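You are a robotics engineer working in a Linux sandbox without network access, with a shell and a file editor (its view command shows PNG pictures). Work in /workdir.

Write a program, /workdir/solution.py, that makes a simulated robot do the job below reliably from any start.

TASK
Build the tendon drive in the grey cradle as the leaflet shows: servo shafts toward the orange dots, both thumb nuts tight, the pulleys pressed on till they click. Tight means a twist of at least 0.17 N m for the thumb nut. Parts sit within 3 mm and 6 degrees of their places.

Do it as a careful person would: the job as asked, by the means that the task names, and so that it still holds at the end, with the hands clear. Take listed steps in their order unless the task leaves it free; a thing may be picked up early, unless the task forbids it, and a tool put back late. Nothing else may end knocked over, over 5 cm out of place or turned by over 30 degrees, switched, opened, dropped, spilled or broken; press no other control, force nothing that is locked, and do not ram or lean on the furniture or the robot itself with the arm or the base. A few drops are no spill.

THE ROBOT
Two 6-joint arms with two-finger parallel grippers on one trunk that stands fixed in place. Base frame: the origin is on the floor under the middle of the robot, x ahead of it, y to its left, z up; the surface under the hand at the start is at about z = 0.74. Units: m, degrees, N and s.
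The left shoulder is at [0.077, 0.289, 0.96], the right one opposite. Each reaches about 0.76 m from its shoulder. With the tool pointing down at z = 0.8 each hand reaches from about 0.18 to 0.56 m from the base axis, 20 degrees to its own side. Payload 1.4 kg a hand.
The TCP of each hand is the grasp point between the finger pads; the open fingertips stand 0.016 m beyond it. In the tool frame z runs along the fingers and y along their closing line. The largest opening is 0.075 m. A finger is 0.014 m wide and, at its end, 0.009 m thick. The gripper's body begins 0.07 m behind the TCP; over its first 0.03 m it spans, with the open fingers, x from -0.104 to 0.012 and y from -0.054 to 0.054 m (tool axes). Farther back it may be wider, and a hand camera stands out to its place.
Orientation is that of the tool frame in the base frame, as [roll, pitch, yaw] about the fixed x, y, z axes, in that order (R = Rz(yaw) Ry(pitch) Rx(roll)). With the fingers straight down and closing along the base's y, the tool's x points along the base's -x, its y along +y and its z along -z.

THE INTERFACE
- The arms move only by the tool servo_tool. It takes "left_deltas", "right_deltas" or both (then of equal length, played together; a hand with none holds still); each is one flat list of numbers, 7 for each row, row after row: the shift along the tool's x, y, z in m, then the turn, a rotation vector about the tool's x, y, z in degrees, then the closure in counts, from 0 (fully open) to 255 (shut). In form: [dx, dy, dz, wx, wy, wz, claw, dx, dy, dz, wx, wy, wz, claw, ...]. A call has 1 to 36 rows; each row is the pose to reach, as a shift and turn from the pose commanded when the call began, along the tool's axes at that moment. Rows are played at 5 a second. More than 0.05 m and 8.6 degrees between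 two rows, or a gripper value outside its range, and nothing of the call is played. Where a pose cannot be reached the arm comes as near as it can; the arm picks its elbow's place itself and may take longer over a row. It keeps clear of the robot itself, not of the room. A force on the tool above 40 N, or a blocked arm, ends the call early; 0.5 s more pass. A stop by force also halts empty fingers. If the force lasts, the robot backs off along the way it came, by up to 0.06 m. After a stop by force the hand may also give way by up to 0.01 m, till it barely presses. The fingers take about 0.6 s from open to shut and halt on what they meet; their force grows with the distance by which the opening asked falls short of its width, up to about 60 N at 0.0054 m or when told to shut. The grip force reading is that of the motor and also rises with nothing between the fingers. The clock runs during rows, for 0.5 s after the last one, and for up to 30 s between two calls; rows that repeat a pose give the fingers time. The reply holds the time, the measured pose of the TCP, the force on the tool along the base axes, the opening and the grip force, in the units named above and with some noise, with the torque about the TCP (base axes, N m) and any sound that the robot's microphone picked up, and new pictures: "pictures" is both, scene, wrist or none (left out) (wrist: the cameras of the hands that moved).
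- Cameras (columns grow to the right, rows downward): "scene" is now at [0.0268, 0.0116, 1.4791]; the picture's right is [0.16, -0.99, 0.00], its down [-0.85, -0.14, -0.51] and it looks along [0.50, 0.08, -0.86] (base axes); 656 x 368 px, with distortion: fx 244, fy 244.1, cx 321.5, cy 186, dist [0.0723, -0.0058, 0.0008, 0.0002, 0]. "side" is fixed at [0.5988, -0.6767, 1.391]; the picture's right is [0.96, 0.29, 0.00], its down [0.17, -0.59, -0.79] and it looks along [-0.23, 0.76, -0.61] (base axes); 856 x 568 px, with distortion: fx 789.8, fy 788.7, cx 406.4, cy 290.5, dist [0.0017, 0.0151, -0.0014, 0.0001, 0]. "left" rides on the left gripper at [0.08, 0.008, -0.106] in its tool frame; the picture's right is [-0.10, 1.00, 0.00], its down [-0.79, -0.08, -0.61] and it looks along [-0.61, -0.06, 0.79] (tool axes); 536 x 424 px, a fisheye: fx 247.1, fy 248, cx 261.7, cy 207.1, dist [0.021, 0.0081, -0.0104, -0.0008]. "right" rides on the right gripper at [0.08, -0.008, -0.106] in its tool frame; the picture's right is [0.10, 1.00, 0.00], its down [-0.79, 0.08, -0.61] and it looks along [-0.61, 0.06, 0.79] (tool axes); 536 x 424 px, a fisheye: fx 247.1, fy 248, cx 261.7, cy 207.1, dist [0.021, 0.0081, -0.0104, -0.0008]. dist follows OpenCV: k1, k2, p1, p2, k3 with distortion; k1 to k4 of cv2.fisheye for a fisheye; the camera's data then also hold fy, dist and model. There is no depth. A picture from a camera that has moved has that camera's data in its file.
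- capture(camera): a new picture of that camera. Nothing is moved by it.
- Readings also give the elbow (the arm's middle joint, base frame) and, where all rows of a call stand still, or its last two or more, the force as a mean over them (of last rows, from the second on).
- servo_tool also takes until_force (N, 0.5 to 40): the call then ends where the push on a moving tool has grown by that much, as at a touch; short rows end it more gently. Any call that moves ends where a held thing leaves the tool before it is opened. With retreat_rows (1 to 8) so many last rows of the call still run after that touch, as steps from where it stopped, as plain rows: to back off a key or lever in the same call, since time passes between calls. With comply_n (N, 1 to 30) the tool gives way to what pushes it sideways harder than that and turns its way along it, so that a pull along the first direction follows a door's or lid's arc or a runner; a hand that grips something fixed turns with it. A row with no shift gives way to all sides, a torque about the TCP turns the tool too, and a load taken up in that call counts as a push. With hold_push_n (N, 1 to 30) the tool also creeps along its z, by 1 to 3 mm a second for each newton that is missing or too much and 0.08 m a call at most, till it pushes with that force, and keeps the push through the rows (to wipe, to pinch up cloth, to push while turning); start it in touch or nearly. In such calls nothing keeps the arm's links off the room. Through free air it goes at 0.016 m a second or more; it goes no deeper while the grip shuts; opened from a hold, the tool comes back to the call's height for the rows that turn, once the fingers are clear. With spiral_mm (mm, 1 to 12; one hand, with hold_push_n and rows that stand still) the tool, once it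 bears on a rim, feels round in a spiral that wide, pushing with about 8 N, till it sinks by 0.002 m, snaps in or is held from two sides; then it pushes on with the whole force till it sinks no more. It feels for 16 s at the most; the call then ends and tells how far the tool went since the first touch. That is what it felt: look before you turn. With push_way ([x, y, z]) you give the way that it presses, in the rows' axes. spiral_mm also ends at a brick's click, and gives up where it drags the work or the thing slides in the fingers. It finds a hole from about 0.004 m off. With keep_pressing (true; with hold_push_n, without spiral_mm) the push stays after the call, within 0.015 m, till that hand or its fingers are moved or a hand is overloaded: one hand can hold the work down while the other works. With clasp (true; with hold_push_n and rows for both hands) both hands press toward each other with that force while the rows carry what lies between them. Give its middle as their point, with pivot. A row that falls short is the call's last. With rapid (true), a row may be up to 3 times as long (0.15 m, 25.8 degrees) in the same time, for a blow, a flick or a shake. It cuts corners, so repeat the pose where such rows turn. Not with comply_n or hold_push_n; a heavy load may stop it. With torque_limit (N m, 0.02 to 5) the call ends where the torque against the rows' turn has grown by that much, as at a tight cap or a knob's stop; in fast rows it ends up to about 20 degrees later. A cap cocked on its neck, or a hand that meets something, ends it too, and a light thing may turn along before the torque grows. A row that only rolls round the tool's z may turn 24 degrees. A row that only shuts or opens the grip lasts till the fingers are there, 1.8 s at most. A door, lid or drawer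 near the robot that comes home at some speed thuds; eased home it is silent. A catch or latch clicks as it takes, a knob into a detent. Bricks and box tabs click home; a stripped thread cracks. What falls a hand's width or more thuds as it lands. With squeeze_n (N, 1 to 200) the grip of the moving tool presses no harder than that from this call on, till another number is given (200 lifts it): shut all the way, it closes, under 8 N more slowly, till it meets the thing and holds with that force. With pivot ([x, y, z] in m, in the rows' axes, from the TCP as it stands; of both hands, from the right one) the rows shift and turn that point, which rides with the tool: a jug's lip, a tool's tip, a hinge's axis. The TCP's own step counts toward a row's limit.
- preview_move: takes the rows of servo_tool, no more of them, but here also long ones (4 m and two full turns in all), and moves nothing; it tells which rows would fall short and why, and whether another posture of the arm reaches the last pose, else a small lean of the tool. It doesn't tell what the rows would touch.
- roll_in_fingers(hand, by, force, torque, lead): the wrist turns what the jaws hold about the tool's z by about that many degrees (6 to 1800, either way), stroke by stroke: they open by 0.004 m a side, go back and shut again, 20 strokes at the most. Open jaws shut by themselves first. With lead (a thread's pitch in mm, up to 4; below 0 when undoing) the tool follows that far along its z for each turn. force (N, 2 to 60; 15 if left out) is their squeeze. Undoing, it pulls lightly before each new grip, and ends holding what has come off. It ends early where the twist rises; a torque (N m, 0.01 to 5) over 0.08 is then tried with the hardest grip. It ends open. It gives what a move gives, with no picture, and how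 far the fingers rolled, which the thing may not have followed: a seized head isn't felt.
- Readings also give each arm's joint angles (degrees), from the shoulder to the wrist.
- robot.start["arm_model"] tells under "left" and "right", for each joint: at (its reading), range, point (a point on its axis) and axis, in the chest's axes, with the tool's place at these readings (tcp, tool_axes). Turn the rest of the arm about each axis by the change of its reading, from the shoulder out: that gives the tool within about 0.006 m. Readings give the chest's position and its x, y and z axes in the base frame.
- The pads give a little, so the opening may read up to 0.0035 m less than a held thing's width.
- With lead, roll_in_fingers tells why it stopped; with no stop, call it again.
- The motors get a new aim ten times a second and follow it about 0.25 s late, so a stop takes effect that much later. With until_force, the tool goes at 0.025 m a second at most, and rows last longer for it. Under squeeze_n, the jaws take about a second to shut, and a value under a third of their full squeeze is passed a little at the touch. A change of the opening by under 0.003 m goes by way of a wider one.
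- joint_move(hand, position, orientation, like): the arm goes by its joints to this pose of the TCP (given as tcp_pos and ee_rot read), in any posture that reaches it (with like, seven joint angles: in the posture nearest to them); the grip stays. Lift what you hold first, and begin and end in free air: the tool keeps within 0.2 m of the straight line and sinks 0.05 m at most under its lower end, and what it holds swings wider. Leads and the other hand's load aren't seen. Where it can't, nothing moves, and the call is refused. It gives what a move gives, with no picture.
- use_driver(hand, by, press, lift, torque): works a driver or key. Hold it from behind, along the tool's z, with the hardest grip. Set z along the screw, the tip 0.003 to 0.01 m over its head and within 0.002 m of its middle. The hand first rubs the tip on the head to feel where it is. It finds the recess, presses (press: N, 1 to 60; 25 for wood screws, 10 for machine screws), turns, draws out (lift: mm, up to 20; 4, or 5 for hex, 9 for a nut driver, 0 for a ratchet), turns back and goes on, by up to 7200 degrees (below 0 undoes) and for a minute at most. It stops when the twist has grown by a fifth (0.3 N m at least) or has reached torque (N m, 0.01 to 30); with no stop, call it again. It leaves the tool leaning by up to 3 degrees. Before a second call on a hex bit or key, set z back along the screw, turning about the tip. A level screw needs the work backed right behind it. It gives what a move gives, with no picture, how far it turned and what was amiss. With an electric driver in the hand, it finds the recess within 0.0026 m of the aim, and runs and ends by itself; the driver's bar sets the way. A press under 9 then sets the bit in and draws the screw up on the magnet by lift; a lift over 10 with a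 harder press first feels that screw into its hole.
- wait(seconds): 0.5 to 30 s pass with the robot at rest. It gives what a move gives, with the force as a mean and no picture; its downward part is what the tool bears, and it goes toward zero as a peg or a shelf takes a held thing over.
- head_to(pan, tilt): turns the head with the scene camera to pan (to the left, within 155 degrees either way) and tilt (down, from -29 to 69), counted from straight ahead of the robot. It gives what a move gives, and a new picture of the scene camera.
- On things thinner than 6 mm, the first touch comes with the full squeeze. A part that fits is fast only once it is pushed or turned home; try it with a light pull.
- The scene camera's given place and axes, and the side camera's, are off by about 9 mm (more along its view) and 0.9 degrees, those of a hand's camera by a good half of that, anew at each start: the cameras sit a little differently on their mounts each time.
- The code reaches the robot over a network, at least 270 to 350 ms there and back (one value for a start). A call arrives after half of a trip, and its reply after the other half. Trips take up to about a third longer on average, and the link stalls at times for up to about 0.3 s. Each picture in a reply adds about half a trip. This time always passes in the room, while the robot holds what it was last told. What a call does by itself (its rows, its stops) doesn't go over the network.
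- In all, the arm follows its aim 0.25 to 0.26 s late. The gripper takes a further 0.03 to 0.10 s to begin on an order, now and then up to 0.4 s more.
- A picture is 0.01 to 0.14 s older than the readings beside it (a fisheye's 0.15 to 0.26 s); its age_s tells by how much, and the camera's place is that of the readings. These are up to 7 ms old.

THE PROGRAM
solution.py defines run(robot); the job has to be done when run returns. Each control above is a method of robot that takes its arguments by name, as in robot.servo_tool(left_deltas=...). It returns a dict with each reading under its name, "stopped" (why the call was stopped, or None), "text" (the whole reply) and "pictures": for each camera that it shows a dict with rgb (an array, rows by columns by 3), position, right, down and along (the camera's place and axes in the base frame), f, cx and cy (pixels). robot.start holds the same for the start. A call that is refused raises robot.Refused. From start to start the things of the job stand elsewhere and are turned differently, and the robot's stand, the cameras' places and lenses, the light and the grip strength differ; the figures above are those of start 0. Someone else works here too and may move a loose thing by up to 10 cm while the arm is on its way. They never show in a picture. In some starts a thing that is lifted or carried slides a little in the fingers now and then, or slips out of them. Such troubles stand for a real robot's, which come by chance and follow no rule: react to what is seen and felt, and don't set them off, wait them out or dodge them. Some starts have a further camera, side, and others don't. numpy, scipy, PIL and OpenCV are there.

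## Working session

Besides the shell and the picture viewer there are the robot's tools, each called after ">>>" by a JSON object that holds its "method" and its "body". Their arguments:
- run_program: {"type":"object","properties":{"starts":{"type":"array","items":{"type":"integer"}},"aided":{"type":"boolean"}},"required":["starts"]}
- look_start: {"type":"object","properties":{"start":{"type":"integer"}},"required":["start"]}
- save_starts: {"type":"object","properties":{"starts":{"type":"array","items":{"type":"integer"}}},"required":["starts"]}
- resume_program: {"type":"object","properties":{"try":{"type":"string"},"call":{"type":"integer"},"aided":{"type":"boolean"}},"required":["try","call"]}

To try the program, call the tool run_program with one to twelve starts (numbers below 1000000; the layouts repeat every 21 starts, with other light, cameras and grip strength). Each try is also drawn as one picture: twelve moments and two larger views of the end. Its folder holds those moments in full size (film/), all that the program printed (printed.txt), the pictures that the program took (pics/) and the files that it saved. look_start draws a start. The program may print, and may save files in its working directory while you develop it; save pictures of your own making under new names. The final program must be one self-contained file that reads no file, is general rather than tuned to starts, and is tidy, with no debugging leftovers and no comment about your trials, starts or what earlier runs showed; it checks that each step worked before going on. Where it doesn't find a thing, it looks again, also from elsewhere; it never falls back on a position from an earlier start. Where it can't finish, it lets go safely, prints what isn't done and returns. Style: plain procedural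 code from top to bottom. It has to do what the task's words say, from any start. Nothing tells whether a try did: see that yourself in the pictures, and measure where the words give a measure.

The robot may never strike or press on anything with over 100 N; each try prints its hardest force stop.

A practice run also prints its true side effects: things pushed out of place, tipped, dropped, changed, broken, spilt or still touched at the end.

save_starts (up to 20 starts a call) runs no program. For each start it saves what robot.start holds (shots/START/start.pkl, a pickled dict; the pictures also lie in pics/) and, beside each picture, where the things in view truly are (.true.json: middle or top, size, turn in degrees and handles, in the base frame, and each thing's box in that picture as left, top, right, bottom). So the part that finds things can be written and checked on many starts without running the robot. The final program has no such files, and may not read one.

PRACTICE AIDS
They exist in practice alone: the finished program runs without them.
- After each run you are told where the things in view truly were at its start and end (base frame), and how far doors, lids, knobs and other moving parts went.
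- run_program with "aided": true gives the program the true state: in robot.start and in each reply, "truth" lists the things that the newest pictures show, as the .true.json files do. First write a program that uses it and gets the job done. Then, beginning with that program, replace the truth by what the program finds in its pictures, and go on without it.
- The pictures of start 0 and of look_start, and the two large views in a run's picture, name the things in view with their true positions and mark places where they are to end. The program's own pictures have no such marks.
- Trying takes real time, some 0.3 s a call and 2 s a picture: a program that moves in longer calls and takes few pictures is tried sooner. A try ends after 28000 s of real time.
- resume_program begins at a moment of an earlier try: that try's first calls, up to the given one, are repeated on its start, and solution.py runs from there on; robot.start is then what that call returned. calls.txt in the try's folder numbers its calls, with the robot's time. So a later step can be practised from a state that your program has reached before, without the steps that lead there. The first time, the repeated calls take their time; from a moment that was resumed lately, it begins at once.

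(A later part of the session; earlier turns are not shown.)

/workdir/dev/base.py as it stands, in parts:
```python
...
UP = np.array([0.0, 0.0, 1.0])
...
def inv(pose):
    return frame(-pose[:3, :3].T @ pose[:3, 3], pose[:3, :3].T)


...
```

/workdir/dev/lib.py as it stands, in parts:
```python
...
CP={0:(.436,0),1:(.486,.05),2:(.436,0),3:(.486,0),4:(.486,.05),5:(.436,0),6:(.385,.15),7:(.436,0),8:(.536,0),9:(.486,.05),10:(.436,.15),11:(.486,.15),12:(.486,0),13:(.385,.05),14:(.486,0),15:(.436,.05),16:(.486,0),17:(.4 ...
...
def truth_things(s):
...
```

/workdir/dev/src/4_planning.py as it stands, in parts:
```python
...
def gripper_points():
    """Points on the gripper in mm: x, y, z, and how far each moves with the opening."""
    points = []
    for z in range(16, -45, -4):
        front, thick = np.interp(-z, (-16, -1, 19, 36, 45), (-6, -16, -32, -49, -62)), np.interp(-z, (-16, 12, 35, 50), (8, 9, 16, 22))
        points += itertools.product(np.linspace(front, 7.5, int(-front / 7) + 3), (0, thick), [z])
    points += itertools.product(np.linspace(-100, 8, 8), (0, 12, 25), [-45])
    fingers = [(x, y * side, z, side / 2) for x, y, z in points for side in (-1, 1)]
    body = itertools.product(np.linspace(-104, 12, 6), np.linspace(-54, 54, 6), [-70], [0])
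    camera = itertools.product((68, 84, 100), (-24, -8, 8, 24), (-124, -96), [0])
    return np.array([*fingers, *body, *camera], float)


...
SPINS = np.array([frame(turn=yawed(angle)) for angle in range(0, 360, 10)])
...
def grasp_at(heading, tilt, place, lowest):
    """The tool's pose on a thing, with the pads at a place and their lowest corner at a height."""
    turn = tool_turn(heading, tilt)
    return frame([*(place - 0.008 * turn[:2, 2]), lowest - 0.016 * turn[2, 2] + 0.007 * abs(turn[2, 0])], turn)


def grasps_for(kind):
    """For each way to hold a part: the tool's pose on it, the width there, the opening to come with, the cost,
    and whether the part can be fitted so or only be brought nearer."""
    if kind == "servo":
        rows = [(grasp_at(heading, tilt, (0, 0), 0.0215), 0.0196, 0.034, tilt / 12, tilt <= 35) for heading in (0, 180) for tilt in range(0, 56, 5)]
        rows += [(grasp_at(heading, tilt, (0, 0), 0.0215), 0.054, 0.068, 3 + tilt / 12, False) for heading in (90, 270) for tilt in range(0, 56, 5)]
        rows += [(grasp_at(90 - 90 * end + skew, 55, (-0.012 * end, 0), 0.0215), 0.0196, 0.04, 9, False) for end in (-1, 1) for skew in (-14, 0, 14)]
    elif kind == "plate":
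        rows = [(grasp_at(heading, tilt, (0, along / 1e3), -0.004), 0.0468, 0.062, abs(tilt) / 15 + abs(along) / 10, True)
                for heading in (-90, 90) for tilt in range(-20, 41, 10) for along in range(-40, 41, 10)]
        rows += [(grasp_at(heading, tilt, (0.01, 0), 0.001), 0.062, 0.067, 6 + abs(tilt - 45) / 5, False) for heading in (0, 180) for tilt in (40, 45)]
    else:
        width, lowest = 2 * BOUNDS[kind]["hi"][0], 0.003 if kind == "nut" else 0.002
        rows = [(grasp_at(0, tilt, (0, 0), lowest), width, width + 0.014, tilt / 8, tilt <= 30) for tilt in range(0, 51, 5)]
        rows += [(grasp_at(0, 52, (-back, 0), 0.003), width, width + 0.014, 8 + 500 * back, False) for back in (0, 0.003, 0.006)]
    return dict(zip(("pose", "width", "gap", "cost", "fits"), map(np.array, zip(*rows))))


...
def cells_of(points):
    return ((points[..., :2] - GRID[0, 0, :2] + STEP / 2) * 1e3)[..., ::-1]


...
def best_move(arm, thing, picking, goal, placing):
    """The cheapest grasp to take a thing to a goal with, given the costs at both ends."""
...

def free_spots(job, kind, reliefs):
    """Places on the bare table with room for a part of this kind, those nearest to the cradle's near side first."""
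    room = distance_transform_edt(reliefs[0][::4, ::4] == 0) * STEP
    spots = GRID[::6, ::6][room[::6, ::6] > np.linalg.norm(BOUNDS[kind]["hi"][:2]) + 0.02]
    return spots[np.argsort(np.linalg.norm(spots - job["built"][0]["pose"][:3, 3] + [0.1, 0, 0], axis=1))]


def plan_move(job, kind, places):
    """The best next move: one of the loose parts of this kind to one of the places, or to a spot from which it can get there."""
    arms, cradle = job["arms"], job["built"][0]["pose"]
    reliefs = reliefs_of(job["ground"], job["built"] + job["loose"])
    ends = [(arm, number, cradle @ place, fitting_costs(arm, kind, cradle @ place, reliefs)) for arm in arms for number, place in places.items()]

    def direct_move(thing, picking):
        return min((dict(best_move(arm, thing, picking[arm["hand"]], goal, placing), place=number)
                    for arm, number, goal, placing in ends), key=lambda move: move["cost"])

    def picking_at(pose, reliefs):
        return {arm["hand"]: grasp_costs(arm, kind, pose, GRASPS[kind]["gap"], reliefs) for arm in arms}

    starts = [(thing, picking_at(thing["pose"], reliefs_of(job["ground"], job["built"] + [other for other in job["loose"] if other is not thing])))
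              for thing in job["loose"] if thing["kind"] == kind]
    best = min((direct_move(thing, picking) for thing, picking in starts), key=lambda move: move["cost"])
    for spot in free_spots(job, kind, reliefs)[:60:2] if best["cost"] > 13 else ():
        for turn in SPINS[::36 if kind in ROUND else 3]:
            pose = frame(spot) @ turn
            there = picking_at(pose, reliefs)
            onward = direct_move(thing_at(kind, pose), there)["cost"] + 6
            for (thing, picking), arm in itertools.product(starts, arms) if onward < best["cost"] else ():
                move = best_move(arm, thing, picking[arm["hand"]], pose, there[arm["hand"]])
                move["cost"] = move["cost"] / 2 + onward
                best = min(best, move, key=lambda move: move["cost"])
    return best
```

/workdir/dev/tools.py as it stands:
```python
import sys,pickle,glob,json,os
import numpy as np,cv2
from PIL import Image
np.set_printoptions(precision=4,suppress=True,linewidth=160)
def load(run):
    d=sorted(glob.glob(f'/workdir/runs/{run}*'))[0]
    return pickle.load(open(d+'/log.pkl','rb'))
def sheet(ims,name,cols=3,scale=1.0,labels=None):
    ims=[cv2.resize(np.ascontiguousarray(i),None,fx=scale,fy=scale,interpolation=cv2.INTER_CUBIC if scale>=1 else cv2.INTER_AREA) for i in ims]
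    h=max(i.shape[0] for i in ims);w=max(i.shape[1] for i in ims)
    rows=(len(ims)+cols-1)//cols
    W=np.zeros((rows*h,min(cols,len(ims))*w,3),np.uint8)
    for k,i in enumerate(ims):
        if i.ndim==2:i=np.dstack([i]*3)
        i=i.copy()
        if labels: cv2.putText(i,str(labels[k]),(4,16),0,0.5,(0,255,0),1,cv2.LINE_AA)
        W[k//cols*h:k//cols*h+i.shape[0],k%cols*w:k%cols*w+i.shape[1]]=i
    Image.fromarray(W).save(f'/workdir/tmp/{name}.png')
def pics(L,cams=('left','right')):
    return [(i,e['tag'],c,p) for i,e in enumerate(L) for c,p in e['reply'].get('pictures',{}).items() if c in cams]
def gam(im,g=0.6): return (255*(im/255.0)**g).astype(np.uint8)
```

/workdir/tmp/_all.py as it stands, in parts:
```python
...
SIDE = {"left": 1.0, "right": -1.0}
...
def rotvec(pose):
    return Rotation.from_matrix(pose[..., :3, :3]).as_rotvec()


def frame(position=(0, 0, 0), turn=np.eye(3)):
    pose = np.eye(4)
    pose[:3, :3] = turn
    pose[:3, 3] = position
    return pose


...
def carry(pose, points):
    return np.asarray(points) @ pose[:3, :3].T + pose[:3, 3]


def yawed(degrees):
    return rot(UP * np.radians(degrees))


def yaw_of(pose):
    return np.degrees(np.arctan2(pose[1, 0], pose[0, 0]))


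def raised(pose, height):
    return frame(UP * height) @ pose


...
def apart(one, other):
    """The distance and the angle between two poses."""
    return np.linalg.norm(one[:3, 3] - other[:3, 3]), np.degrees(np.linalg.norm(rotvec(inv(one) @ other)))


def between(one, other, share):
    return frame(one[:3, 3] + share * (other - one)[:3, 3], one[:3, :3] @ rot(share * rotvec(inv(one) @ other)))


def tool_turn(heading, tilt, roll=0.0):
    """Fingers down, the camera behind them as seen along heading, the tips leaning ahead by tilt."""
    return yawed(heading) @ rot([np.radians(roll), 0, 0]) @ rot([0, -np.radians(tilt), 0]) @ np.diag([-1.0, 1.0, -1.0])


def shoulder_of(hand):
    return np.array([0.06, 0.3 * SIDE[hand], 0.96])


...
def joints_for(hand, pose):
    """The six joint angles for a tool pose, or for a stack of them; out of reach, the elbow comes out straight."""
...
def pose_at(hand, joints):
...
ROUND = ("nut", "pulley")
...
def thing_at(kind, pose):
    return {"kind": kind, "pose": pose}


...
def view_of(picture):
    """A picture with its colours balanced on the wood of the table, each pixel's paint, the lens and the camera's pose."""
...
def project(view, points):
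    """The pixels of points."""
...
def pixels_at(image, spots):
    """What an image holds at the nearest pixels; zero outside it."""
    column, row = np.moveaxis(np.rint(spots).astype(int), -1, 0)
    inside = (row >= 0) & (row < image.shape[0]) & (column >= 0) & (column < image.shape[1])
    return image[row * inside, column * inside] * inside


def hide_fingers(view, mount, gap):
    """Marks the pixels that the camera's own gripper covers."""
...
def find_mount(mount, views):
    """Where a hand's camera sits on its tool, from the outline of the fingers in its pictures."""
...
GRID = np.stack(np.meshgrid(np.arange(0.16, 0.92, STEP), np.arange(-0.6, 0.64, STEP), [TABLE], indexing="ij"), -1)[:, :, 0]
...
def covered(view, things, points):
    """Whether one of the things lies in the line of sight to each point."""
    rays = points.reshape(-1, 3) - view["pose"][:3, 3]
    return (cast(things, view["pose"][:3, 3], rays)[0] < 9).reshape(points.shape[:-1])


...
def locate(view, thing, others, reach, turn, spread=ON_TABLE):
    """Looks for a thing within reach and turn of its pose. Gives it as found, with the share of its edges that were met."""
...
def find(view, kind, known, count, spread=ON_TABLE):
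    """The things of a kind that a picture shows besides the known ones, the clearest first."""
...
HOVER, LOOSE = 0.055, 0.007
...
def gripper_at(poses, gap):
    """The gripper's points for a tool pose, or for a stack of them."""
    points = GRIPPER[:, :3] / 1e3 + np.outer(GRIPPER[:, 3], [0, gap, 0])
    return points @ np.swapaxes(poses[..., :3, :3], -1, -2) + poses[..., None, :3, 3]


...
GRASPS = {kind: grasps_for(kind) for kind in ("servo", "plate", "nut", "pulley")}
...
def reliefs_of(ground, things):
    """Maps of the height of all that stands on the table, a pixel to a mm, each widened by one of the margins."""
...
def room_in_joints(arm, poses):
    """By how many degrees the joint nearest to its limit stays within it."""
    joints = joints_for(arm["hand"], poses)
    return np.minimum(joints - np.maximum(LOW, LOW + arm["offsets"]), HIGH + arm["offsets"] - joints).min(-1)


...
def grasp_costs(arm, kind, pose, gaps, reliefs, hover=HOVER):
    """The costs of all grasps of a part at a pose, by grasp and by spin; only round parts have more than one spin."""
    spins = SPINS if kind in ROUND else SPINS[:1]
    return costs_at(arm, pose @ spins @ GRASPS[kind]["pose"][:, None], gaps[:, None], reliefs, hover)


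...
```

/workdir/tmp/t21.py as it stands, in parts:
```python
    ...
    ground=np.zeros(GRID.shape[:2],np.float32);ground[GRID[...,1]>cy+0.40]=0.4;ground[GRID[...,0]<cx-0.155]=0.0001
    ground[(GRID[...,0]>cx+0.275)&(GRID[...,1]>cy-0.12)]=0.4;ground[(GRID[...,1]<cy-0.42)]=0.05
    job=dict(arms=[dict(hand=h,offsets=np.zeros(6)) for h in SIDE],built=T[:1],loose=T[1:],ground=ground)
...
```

```bash
cd /workdir; python3 - <<'E'
p='/workdir/dev/src/4_planning.py';s=open(p).read()
old=s[s.index('def free_spots('):s.index('def plan_move(')]
new='''def free_spots(job, kind, reliefs):
    """Poses for a part on the bare table, clear of all else; the nearer to the cradle and the robot, the earlier."""
    spots = GRID[::8, ::8].reshape(-1, 3)
    spots = spots[np.argsort(np.linalg.norm(spots - job["built"][0]["pose"][:3, 3] + [0.1, 0, 0], axis=1))][:400]
    poses = np.array([frame(spot) for spot in spots])[:, None] @ SPINS[::36 if kind in ROUND else 3]
    footprint = np.stack(np.meshgrid(*np.linspace(BOUNDS[kind]["lo"], BOUNDS[kind]["hi"], 12).T[:2], 0), -1).reshape(-1, 3)
    return poses[~pixels_at(reliefs[-1], cells_of(footprint @ np.swapaxes(poses[..., :3, :3], -1, -2) + poses[..., None, :3, 3])).any(-1)]


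'''
s=s.replace(old,new)
old=s[s.index('    for spot in free_spots'):]
new='''    spots = free_spots(job, kind, reliefs)[:600] if best["cost"] > 13 else []
    for pose in spots[::11 if len(spots) > 400 else 5 if len(spots) > 200 else 1]:
        there = picking_at(pose, reliefs)
        onward = direct_move(thing_at(kind, pose), there)["cost"] + 6
        for (thing, picking), arm in itertools.product(starts, arms):
            move = best_move(arm, thing, picking[arm["hand"]], pose, there[arm["hand"]])
            best = min(best, dict(move, cost=move["cost"] / 2 + onward), key=lambda move: move["cost"])
    return best
'''
s=s.replace(old,new)
open(p,'w').write(s)
p='/workdir/tmp/t21.py';s=open(p).read()
s=s.replace("ground[(GRID[...,0]>cx+0.275)&(GRID[...,1]>cy-0.12)]=0.4","ground=np.maximum(ground,np.clip((GRID[...,0]-cx-0.275)*3.5,0,0.4)*(GRID[...,1]>cy-0.10)).astype(np.float32)").replace("cy+0.40","cy+0.42")
open(p,'w').write(s)
E
python3 tmp/t21.py 0 1 2 3 4 5 6 7 8 9 10 > tmp/o1.txt & python3 tmp/t21.py 11 12 13 14 15 16 17 18 19 20 > tmp/o2.txt; wait; cat tmp/o1.txt tmp/o2.txt
```

```text
0 | se L5(1) L-0(6) L20(7) | pl FAIL | nu R-0(2) R20(6) | pu R-0(3) R20(5) R*40(12) L10(3) 13s
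1 | se L5(1) L20(8) R*-0(13) L10(7) | pl FAIL | nu R10(3) L30(7) | pu R20(4) R25(5) R30(7) 6s
2 | se R5(1) L-0(6) L*15(13) R-0(6) | pl FAIL | nu R15(5) L*35(11) L-0(2) | pu R-0(2) L-0(2) R15(4) 16s
3 | se L15(2) R5(8) L*-0(13) L10(7) | pl R30/-20(7) | nu R*40(12) L5(3) FAIL | pu R-0(2) L15(4) R*45(13) L10(3) 29s
4 | se L5(1) L-0(8) R*-0(13) L10(7) | pl FAIL | nu L-0(2) R*40(12) R10(3) | pu R20(4) R25(5) FAIL 23s
5 | se L5(1) L*5(13) R-0(6) L*-0(13) L-0(6) | pl L40/-20(8) | nu R-0(2) L5(4) | pu L-0(2) R-0(2) R20(4) 6s
6 | se L-0(1) L-0(6) L*-0(12) L-0(6) | pl L10/20(6) | nu L-0(2) R25(6) | pu L-0(2) L-0(2) L25(5) 5s
7 | se R5(1) L30(8) L*-0(12) R-0(6) | pl L10/20(6) | nu R20(5) R*45(11) L-0(2) | pu R-0(2) R-0(2) R20(4) 16s
8 | se L25(3) L20(7) L30(8) | pl FAIL | nu L15(5) FAIL | pu L20(4) R20(4) R30(6) 11s
9 | se L5(2) L10(3) L*40(14) L5(6) | pl FAIL | nu R10(3) L30(7) | pu L5(3) R20(4) FAIL 14s
10 | se L-0(1) L-0(6) L-0(6) | pl L-0/0(6) | nu L-0(3) L-0(3) | pu L-0(2) L10(4) L20(4) 3s
11 | se L-0(1) L35(10) FAIL | pl FAIL | nu L-0(2) L15(5) | pu L-0(1) L-0(2) L20(4) 5s
12 | se R15(2) R5(7) L*35(15) L5(7) | pl FAIL | nu R5(3) L20(5) | pu R-0(2) L-0(2) R10(3) 5s
13 | se L-0(1) L-0(6) R*50(14) L-0(6) | pl L10/20(6) | nu R-0(2) L-0(3) | pu R-0(2) L-0(2) L10(3) 5s
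14 | se R15(2) L*-0(13) L5(7) L*-0(14) R10(7) | pl FAIL | nu L5(3) R25(5) | pu R-0(2) R-0(3) R20(4) 6s
15 | se L-0(1) L-0(6) L-0(6) | pl L40/30(12) | nu L-0(2) L15(4) | pu R-0(2) L-0(2) R-0(2) 4s
16 | se L15(2) L10(7) L*35e(17) L20(7) | pl FAIL | nu R5(3) FAIL | pu R-0(2) L-0(2) R10(3) 11s
17 | se L-0(1) L*-0(12) L-0(6) L*40(14) L-0(6) | pl R40/-40(15) | nu R5(3) L20(5) | pu L-0(2) R-0(3) R30(5) 7s
18 | se L-0(1) L-0(6) L-0(6) | pl L10/20(6) | nu L-0(2) R-0(2) | pu R-0(2) R25(5) R*45(11) L-0(2) 16s
19 | se L-0(1) L-0(7) L*-0(12) L-0(6) | pl R10/-20(6) | nu L-0(2) L-0(2) | pu L-0(2) R-0(2) L10(3) 6s
20 | se L-0(1) L*-0(12) L-0(6) L*15e(14) L-0(6) | pl L30/20(7) | nu R5(3) R*25(10) L-0(2) | pu L-0(2) L-0(2) L-0(2) 18s
```

```bash
cd /workdir; cat > tmp/t22.py <<'E'
import sys;sys.path.insert(0,'/workdir/dev')
from lib import *
np.set_printoptions(precision=3,linewidth=250)
for s,kind in ((0,'plate'),(4,'plate'),(8,'plate'),(3,'nut'),(4,'pulley'),(8,'nut'),(9,'pulley'),(16,'nut'),(11,'servo')):
    T=truth_things(s);cx,cy=CP[s]
    t=max([t for t in T if t['kind']==kind],key=lambda t:min(np.linalg.norm((t['pose'][:3,3]-shoulder_of(h))[:2]) for h in SIDE))
    h=min(SIDE,key=lambda h:np.linalg.norm((t['pose'][:3,3]-shoulder_of(h))[:2]));arm=dict(hand=h,offsets=np.zeros(6))
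    P=t['pose']@(SPINS if kind in ROUND else SPINS[:1])@GRASPS[kind]['pose'][-6:,None]
    print(s,kind,h,t['pose'][:2,3]-[cx,cy],round(np.linalg.norm((t['pose'][:3,3]-shoulder_of(h))[:2]),3),room_in_joints(arm,P).max(1),room_in_joints(arm,raised(P,HOVER)).max(1),(gripper_at(P[:,0],0.05)[...,2].min(-1)-0.74))
E
python3 tmp/t22.py
```

```text
0 plate left [0.174 0.054] 0.603 [-12.116 -11.564  39.937  49.166 -52.069 -53.273] [-17.121 -16.606  36.382  46.753 -52.069 -53.273] [0.01  0.01  0.015 0.015 0.015 0.015]
4 plate left [0.185 0.03 ] 0.649 [ -7.     -7.      2.758  25.65  -62.167 -62.433] [ -7.     -7.     -7.     21.964 -62.167 -62.433] [0.01  0.01  0.015 0.015 0.015 0.015]
8 plate right [ 0.131 -0.085] 0.644 [ -7.     -7.      7.289  26.929 -55.153 -56.068] [ -7.     -7.     -7.     23.287 -55.153 -56.068] [0.01  0.01  0.015 0.015 0.015 0.015]
3 nut right [ 0.209 -0.004] 0.701 [-7.    -7.    -7.     6.981 11.67  15.404] [-7.    -7.    -7.     5.208 10.371 14.325] [ 0.003  0.003  0.003 -0.001 -0.001 -0.001]
4 pulley right [ 0.229 -0.109] 0.698 [-7.    -7.    -7.    11.138 14.96  18.215] [-7.    -7.    -7.     9.798 13.858 17.254] [ 0.002  0.002  0.002 -0.001 -0.001 -0.001]
8 nut left [0.205 0.105] 0.708 [-7.    -7.    -7.    -7.    -7.     2.242] [-7.    -7.    -7.    -7.    -7.    -0.777] [ 0.003  0.003  0.003 -0.001 -0.001 -0.001]
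9 pulley left [0.232 0.019] 0.697 [-7.    -7.    -3.192 11.572 15.313 18.517] [-7.    -7.    -7.    10.255 14.22  17.559] [ 0.002  0.002  0.002 -0.001 -0.001 -0.001]
16 nut right [ 0.211 -0.008] 0.701 [-7.    -7.    -7.     5.77  10.759 14.633] [-7.    -7.    -7.     3.772  9.37  13.498] [ 0.003  0.003  0.003 -0.001 -0.001 -0.001]
11 servo left [0.277 0.222] 0.707 [-57.171 -49.629 -40.944  16.529  -7.     -7.   ] [-57.171 -49.629 -42.691  14.092  -7.     -7.   ] [0.01 0.01 0.01 0.01 0.01 0.01]
```

```bash
cd /workdir; python3 - <<'E'
p='/workdir/dev/src/4_planning.py';s=open(p).read()
s=s.replace('''    camera = itertools.product((68, 84, 100), (-24, -8, 8, 24), (-124, -96), [0])
''','''    camera = [(x, y, z, 0) for x, z in ((70, -113), (80, -106), (90, -98), (98, -108), (105, -118)) for y in range(-21, 22, 7)]
''')
s=s.replace('''        rows += [(grasp_at(heading, tilt, (0.01, 0), 0.001), 0.062, 0.067, 6 + abs(tilt - 45) / 5, False) for heading in (0, 180) for tilt in (40, 45)]
''','''        for one, other in itertools.permutations(np.array(POCKETS) * [0.01, 0.001], 2):  # the fingers' corners in two of the holes
            pitch, heading = np.linalg.norm(other - one), np.degrees(np.arctan2(*(other - one) * [-1, 1]))
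            rows += [(grasp_at(heading, tilt, (one + other) / 2, 0.001), pitch - 0.014, pitch - 0.009, 6 + abs(tilt - 45) / 5, False) for tilt in (35, 40, 45)]
''')
s=s.replace('''        rows += [(grasp_at(0, 52, (-back, 0), 0.003), width, width + 0.014, 8 + 500 * back, False) for back in (0, 0.003, 0.006)]
''','''        rows += [(grasp_at(0, tilt, (-0.001, 0), (tilt - 49) / 1e3), width, width + 0.014, tilt - 44, False) for tilt in (52, 54, 56)]
''')
open(p,'w').write(s)
E
python3 tmp/t21.py 0 1 2 3 4 8 9 > tmp/o1.txt & python3 tmp/t21.py 11 12 14 15 16 17  > tmp/o2.txt; wait; cat tmp/o1.txt tmp/o2.txt
```

```text
0 | se L5(1) L-0(6) L20(7) | pl FAIL | nu R-0(2) R20(6) | pu R-0(3) R20(5) R*40(12) L10(3) 15s
1 | se L5(1) L20(8) R*-0(13) L10(7) | pl FAIL | nu R10(3) L30(6) | pu R20(4) R25(5) R30(7) 5s
2 | se R5(1) L-0(6) L*15(13) R-0(6) | pl FAIL | nu R15(5) L*35(11) L-0(2) | pu R-0(2) L-0(2) R15(4) 13s
3 | se L15(2) R5(8) L*-0(13) L10(7) | pl R30/-20(7) | nu R*40(12) L5(3) R*52(15) R5(3) | pu R-0(2) L15(4) R*45(13) L10(3) 22s
4 | se L5(1) L-0(8) R*-0(13) L10(7) | pl FAIL | nu L-0(2) R*40(12) R10(3) | pu R20(4) R25(5) R*52(12) L-0(2) 16s
8 | se L25(3) L20(7) L30(8) | pl FAIL | nu L15(5) L*54(17) R15(5) | pu L20(4) R20(4) R30(6) 7s
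9 | se L5(2) L10(3) L*40(14) L5(6) | pl FAIL | nu R10(3) L30(6) | pu L5(3) R20(4) L*52(14) L10(3) 11s
11 | se L-0(1) L35(10) FAIL | pl FAIL | nu L-0(2) L15(5) | pu L-0(1) L-0(2) L20(4) 4s
12 | se R15(2) R5(7) L*35(15) L5(7) | pl FAIL | nu R5(3) L20(5) | pu R-0(2) L-0(2) R10(3) 5s
14 | se R15(2) L*-0(13) L5(7) L*-0(14) R10(7) | pl FAIL | nu L5(3) R25(5) | pu R-0(2) R-0(3) R20(4) 6s
15 | se L-0(1) L-0(6) L-0(6) | pl L40/30(12) | nu L-0(2) L15(4) | pu R-0(2) L-0(2) R-0(2) 4s
16 | se L15(2) L10(7) L*35e(17) L20(7) | pl FAIL | nu R5(3) R*52(13) L5(3) | pu R-0(2) L-0(2) R10(3) 9s
17 | se L-0(1) L*-0(12) L-0(6) L*40(14) L-0(6) | pl R40/-40(15) | nu R5(3) L20(5) | pu L-0(2) R-0(3) R30(5) 6s
```

View /workdir/shots/11/pics/000_scene.png

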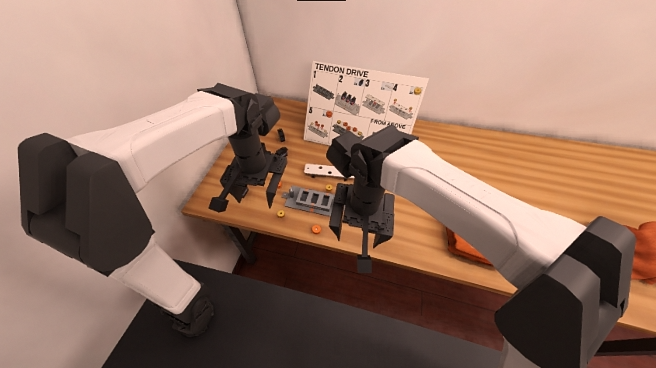

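```bash
cd /workdir; cat > tmp/t22.py <<'E'
import sys;sys.path.insert(0,'/workdir/dev')
from lib import *
np.set_printoptions(precision=1,linewidth=250)
for s in (0,4,8,9):
    T=truth_things(s);cx,cy=CP[s];ground=np.zeros(GRID.shape[:2],np.float32);ground[GRID[...,0]<cx-0.155]=0.0001
    t=[t for t in T if t['kind']=='plate'][0];O=[o for o in T if o is not t and o['kind']!='servo']
    R=reliefs_of(ground,O)
    for h in SIDE: print(s,h,grasp_costs(dict(hand=h,offsets=np.zeros(6)),'plate',t['pose'],GRASPS['plate']['gap'],R)[-18:,0],room_in_joints(dict(hand=h,offsets=np.zeros(6)),t['pose']@GRASPS['plate']['pose'][-18:]))
    S=free_spots(dict(built=T[:1]),'plate',R);print(len(S),S[:3,:2,3]*1e3,np.isfinite(grasp_costs(dict(hand='left',offsets=np.zeros(6)),'plate',S[0],GRASPS['plate']['gap'],R)[:,0]).sum())
E
python3 tmp/t22.py
```

```text
0 left [inf inf 1.5 1.5 1.3 1.2 inf inf inf 1.3 1.2 1.2 inf inf inf inf inf inf] [ -7.   12.3  24.7  27.8  39.9  49.2 -26.3 -29.  -31.9  40.1  50.1  58.3 -50.9 -52.1 -53.3 -57.3 -57.9 -58.6]
0 right [inf 1.6 1.3 inf inf inf inf inf inf inf inf inf inf inf inf inf inf inf] [ -7.   22.9  36.2  -7.   -7.   -7.  -58.5 -59.1 -59.6  -7.   -7.   -7.  -36.  -38.1 -40.4 -12.6 -15.8 -19.4]
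850 [[416. 168.]
 [416. 168.]
 [416. 168.]] 11
4 left [inf inf 1.5 inf inf 1.5 inf inf inf inf inf inf inf inf inf inf inf inf] [ -7.    0.3  23.6  -7.    2.8  25.6 -45.8 -47.3 -48.9  -7.   -7.    8.7 -61.9 -62.2 -62.4 -39.  -41.  -43.1]
4 right [inf inf inf inf inf inf inf inf inf inf inf inf inf inf inf inf inf inf] [ -7.   -7.   -7.   -7.   -7.   -7.  -44.1 -45.7 -47.4  -7.   -7.   -7.  -19.4 -22.2 -25.2  -7.   -7.   -7. ]
676 [[384.  40.]
 [384.  40.]
 [384.  72.]] 9
8 left [inf inf inf inf inf inf inf inf inf inf inf inf inf inf inf inf inf inf] [ -7.   -7.   -7.   -7.   -7.   -7.  -12.3 -15.6 -19.2  -7.   -7.   -7.  -36.  -38.1 -40.4 -58.7 -59.2 -59.7]
8 right [inf 0.6 0.3 inf inf inf inf inf inf inf inf inf inf inf inf inf inf inf] [ -7.   23.2  36.2  -7.    7.3  26.9 -53.8 -54.7 -55.7  -7.   -7.   -7.  -54.3 -55.2 -56.1 -30.3 -32.7 -35.4]
1070 [[512. 168.]
 [512. 168.]
 [544. 168.]] 10
9 left [1.4 1.3 1.2 5.3 9.2 inf inf inf inf 1.2 1.2 1.2 inf inf inf inf inf inf] [ 32.3  41.1  46.1  44.1  53.5  60.  -32.6 -35.  -37.6  49.3  57.8  62.  -56.2 -57.  -57.7 -51.9 -53.  -54.1]
9 right [inf inf inf inf inf inf inf inf inf inf inf inf inf inf inf inf inf inf] [ -7.   -7.   -7.   -7.   -7.   -7.  -55.2 -56.  -56.9  -7.   -7.   -7.  -32.2 -34.5 -37.  -10.  -13.  -16.3]
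792 [[384. 232.]
 [384. 232.]
 [448. 232.]] 9
```

```bash
cd /workdir; python3 - <<'E'
p='/workdir/dev/src/4_planning.py';s=open(p).read()
s=s.replace('''        rows = [(grasp_at(heading, tilt, (0, along / 1e3), -0.004), 0.0468, 0.062, abs(tilt) / 15 + abs(along) / 10, True)
                for heading in (-90, 90) for tilt in range(-20, 41, 10) for along in range(-40, 41, 10)]
''','''        rows = [(grasp_at(heading, tilt, (0, along / 1e3), lowest), 0.0468, 0.062, abs(tilt) / 15 + abs(along) / 10 + (lowest > 0), True)
                for heading in (-90, 90) for tilt in range(-20, 41, 10) for along in range(-40, 41, 10) for lowest in (-0.004, 0.0001)]
''')
open(p,'w').write(s)
E
cat > dev/src/5_arms.py <<'E'


# ---------------------------------------------------------------- moving an arm

FRICTION = np.array([0.12, 0.38, 0.25, 0.28, 0.13, 0.19])  # by how much each joint trails its command
TRAVEL_HEIGHT = TABLE + 0.08


class Setback(Exception):
    """A step has not worked."""


def read_pose(reply, hand):
    return frame(reply[hand + "_tcp_pos"], Rotation.from_euler("xyz", reply[hand + "_ee_rot"], degrees=True).as_matrix())


def new_arm(robot, hand):
    read = read_pose(robot.start, hand)
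    mount = inv(read) @ view_of(robot.start["pictures"][hand])["pose"]
    return {"robot": robot, "hand": hand, "reply": robot.start, "command": read, "opening": 0.075, "offsets": np.zeros(6),
            "mount": mount, "load": None, "parked": False}


def shifted(arm, pose, sign):
    """From a pose as read to the true one (1), or back (-1)."""
    return pose_at(arm["hand"], joints_for(arm["hand"], pose) + sign * arm["offsets"])


def tool_of(arm):
    return shifted(arm, read_pose(arm["reply"], arm["hand"]), 1)


def aim_of(arm):
    return shifted(arm, arm["command"], 1)


def gap_of(arm):
    return arm["reply"][arm["hand"] + "_finger_gap"]


def load_of(arm):
    """The held part where it is now."""
    return thing_at(arm["load"]["kind"], tool_of(arm) @ arm["load"]["pose"])


def play(arm, poses, **options):
    """Commands the true poses, one to a row."""
    hand, arm["parked"] = arm["hand"], False
    for first in range(0, len(poses), 20):
        goals = [shifted(arm, pose, -1) for pose in poses[first:first + 20]]
        steps = [inv(arm["command"]) @ goal for goal in goals]
        rows = [float(value) for step in steps for value in (*step[:3, 3], *np.degrees(rotvec(step)), round(255 - 3400 * arm["opening"]))]
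        arm["reply"], arm["command"] = arm["robot"].servo_tool(**{hand + "_deltas": rows}, **options), goals[-1]
        if arm["reply"]["stopped"] or "out of reach" in arm["reply"]["text"]:
            arm["command"] = read_pose(arm["reply"], hand)
            raise Setback(f"the {hand} arm was stopped: {arm['reply']['stopped'] or 'out of reach'}")


def path(poses, step=0.035):
    """Rows that lead through the poses from the first on, none longer than step."""
    rows = []
    for begin, end in zip(poses, poses[1:]):
        distance, angle = apart(begin, end)
        count = int(max(distance / step, angle / 7)) + 1
        rows += [between(begin, end, (k + 1) / count) for k in range(count)]
    return rows


def go(arm, goal, step=0.035):
    play(arm, path([aim_of(arm), goal], step) + [goal])


def open_to(arm, opening):
    arm["opening"] = float(np.clip(opening, 0, 0.075))
    play(arm, [aim_of(arm)] * 2)


def steer(arm, goal, step=0.02):
    """Goes straight to a pose, commanding each joint as far beyond it as it will trail."""
    now, wanted, aim = (joints_for(arm["hand"], pose) for pose in (tool_of(arm), goal, aim_of(arm)))
    way = np.sign(wanted - now) * (np.abs(wanted - now) > 0.04)
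    go(arm, pose_at(arm["hand"], wanted + np.where(way, way * np.clip(way * (aim - now), FRICTION, 5 * FRICTION), aim - now)), step)


def settle(arm, goal, tolerance=0.001):
    """Steers to a pose in free air till the readings agree with it."""
    for _ in range(4):
        steer(arm, goal)
        distance, angle = apart(tool_of(arm), goal)
        if distance < tolerance and angle < 0.6:
            break
    note("    settled", _ + 1, mm(tool_of(arm)[:3, 3] - goal[:3, 3]), round(angle, 2))  # dev


def lowest_at(arm, pose):
    """The height of the lowest point of the gripper and of what it holds."""
    points = gripper_at(pose, 0.075)
    if arm["load"]:
        bounds = BOUNDS[arm["load"]["kind"]]
        points = np.vstack([points, carry(pose @ arm["load"]["pose"], list(itertools.product(*zip(bounds["lo"], bounds["hi"]))))])
    return points[:, 2].min()


def travel(arm, goal):
    """Goes to a pose by the joints, with the shoulder raised as far as it takes to pass over all things."""
    begin, end = joints_for(arm["hand"], aim_of(arm)), joints_for(arm["hand"], goal)
    distance, angle = apart(aim_of(arm), goal)
    poses = []
    for joints in np.linspace(begin, end, int(max(distance / 0.03, np.abs(end - begin).max() / 6)) + 2) if distance > 0.02 or angle > 12 else ():
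        while lowest_at(arm, pose_at(arm["hand"], joints)) < TRAVEL_HEIGHT:
            joints = joints - [0, 0.3, 0, 0, 0, 0]
        poses.append(pose_at(arm["hand"], joints))
    play(arm, path([aim_of(arm), *poses, goal], 0.045) + [goal])


def park(arm):
    """Takes the arm out of the head camera's way."""
    if not arm["parked"]:
        pose = frame([0.25, 0.29 * SIDE[arm["hand"]], 1.12], tool_turn(0, 25))
        travel(arm, shifted(arm, pose, 1))
        turn = Rotation.from_matrix(pose[:3, :3]).as_euler("xyz", degrees=True)
        arm["reply"] = arm["robot"].joint_move(hand=arm["hand"], position=pose[:3, 3].tolist(), orientation=turn.tolist(),
                                               like=list(arm["reply"][arm["hand"] + "_joint angles"]))
        arm["command"], arm["parked"] = pose, True


def look(arm):
    """A picture from the hand's camera, placed where that truly is."""
    play(arm, [aim_of(arm)], pictures="wrist")
    view = dict(view_of(arm["reply"]["pictures"][arm["hand"]]), pose=tool_of(arm) @ arm["mount"], gap=gap_of(arm))
    hide_fingers(view, arm["mount"], view["gap"])
    return view


def viewpoints(arm, point, distance):
    """Tool poses from which the camera sees a point, from the rightmost heading to the leftmost, each as steep as can be."""
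    bearing, poses = np.degrees(np.arctan2(*(point - shoulder_of(arm["hand"]))[1::-1])), []
    for heading in bearing + np.arange(-60, 61, 10):
        choices = [frame(point - distance * turn[:, 2], turn) for turn in (tool_turn(heading, tilt) for tilt in range(5, 56, 5))]
        choices = [raised(pose, max(0, TRAVEL_HEIGHT + 0.01 - lowest_at(arm, pose))) for pose in choices]
        poses += [pose for pose in choices if room_in_joints(arm, pose) > 5][:1]
    return poses
E
cat > dev/src/6_survey.py <<'E'


# ---------------------------------------------------------------- getting one's bearings

OFFSET_SPREAD = np.array([1.0, 1.5, 1.5, 2.0, 1.5, 3.5])
SURE = 0.55  # the share of its edges that a thing must show to be taken for real


def head_view(job, pan=0.0, tilt=56.0):
    """A picture from the head with both arms out of its way; once the cradle's place is known, the camera's is set by it."""
    for arm in job["arms"]:
        park(arm)
    view = view_of(job["robot"].head_to(pan=pan, tilt=tilt)["pictures"]["scene"])
    if job["built"]:
        cradle = job["built"][0]
        seen = locate(view, cradle, job["built"], 0.04, 4)
        view["pose"] = cradle["pose"] @ inv(seen["pose"]) @ view["pose"]
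    return view


def ground_in(view, known):
    """The heights of what bounds the bare table: pale boards and walls are tall, other things low, the floor nothing."""
    paint = pixels_at(view["paint"], project(view, GRID))
    unknown = ~covered(view, known, GRID)
    rough = cv2.morphologyEx(((paint != WOOD) & unknown).astype(np.uint8), cv2.MORPH_OPEN, np.ones((21, 21), np.uint8)) > 0
    floor = np.cumsum(~rough, 0) == 0
    pale = rough & (cv2.blur((rough & np.isin(paint, (WHITE, GREY))).astype(np.float32), (21, 21)) > 0.25)
    tall = np.minimum(3.5 * STEP * np.cumsum(pale, 0), 0.4) * pale
    return cv2.dilate(np.maximum(tall, np.where(floor, 1e-5, 0.04) * rough).astype(np.float32), np.ones((3, 5), np.uint8))


def solve_offsets(job, sights):
    """The joints' offsets and the cradle's place that agree best with how the hand cameras saw the cradle."""
    def cradle_at(guess):
        return frame([*guess[:2], TABLE], yawed(guess[2]))

    def misses(guess):
        rows = [guess[3:] / np.tile(OFFSET_SPREAD, 2), (guess[:3] - first) / [0.02, 0.02, 2]]
        for number, joints, seen in sights:
            arm = job["arms"][number]
            miss = inv(cradle_at(guess)) @ pose_at(arm["hand"], joints + guess[3:].reshape(2, 6)[number]) @ arm["mount"] @ seen
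            rows += [miss[:3, 3] / 0.0008, np.degrees(rotvec(miss)) / 0.25]
        return np.concatenate(rows)

    first = job["first guess"]
    best = least_squares(misses, [*first, *np.zeros(12)], x_scale=[0.01, 0.01] + [1] * 13, loss="soft_l1", f_scale=2)
    job["built"][0]["pose"] = cradle_at(best.x)
    for arm, offsets in zip(job["arms"], best.x[3:].reshape(2, 6)):
        arm["offsets"] = offsets
    note("  solved", mm(best.x[:2]), np.round(best.x[2:], 1), "worst", np.round(np.abs(best.fun[15:]).max(), 1))  # dev


def calibrate(job):
    """Finds the cradle, and lets each hand look at it from three sides."""
    for pan, tilt in ((0, 56), (20, 50), (-20, 62), (0, 42)):
        found = find(head_view(job, pan, tilt), "cradle", [], 1)
        if found and found[0]["share"] > 0.45:
            break
    else:
        raise Setback("the cradle was not found")
    job["built"], job["first guess"], sights = found, np.array([*found[0]["pose"][:2, 3], yaw_of(found[0]["pose"])]), []
    for number, arm in enumerate(job["arms"]):
        given, views = arm["mount"], []
        for share in (0.5, 0.0, 1.0, 0.25, 0.75):
            poses = viewpoints(arm, job["built"][0]["pose"][:3, 3] + 0.02 * UP, 0.11)
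            if not poses or sum(sight[0] == number for sight in sights) == 3:
                break
            travel(arm, poses[round(share * (len(poses) - 1))])
            views.append(look(arm))
            arm["mount"] = find_mount(given, views)
            view = dict(views[-1], pose=tool_of(arm) @ arm["mount"])
            seen = locate(view, job["built"][0], [], 0.07, 12, (20, 20, 20, 5, 5, 8))
            seen = fit([view], seen, [], seen["pose"], (20, 20, 20, 5, 5, 8))
            note(arm["hand"], "cradle", round(seen["share"], 2), mm(seen["pose"][:3, 3] - job["built"][0]["pose"][:3, 3]))  # dev
            show("cradle", view, [seen])  # dev
            if seen["share"] > SURE:
                sights.append((number, joints_for(arm["hand"], read_pose(arm["reply"], arm["hand"])), inv(view["pose"]) @ seen["pose"]))
                solve_offsets(job, sights)
        park(arm)
    job["arms"] = [arm for number, arm in enumerate(job["arms"]) if sum(sight[0] == number for sight in sights) > 1]
    if not job["arms"]:
        raise Setback("the hand cameras did not find the cradle")


def missing(job, kind):
    """The places for this kind of part that are still empty, by their numbers."""
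    taken = [thing["place"] for thing in job["built"] if thing["kind"] == kind]
    return {number: place for number, place in enumerate(PLACES[kind]) if number not in taken}


def survey(job, pan=0.0, tilt=56.0):
    """Finds the loose parts with the head camera; what a hand has measured stays if the head agrees."""
    view, earlier = head_view(job, pan, tilt), job["loose"]
    loose = [thing for thing in earlier if thing["kind"] == "rest" and thing.get("bare")]
    for kind in ("plate", "servo", "pulley", "nut"):
        for thing in find(view, kind, job["built"] + loose, len(missing(job, kind))) if missing(job, kind) else ():
            same = [old for old in earlier if old["kind"] == kind and old.get("measured") and apart(old["pose"], thing["pose"])[0] < 0.016]
            if same or thing["share"] > SURE:
                loose.append((same + [thing])[0])
        if kind == "plate":
            if not any(thing["kind"] == "rest" for thing in loose):
                loose += [thing_at("rest", raised(thing["pose"], -REST_HEIGHT)) for thing in loose]
            job["ground"] = ground_in(view, job["built"] + loose)
            view["clear"] = view["clear"] * ~beyond_table(view, job["ground"])
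    job["loose"] = loose
    note("survey", [(thing["kind"][:2], *mm(thing["pose"][:2, 3], 0), round(thing.get("share", 0), 2)) for thing in loose])  # dev
    show("survey", view, job["built"] + loose)  # dev
E
python3 - <<'E'
import pickle
st=pickle.load(open('/workdir/shots/0/start.pkl','rb'));print(st.keys())
E
```

```text
dict_keys(['stopped', 'text', 'time_s', 'left_tcp_pos', 'left_ee_rot', 'left_wrist_force', 'left_torque', 'left_finger_gap', 'left_grip_force', 'left_joint angles', 'left_elbow', 'right_tcp_pos', 'right_ee_rot', 'right_wrist_force', 'right_torque', 'right_finger_gap', 'right_grip_force', 'right_joint angles', 'right_elbow', 'chest position', 'chest axes', 'head pan, tilt', 'pictures', 'arm_model'])
```

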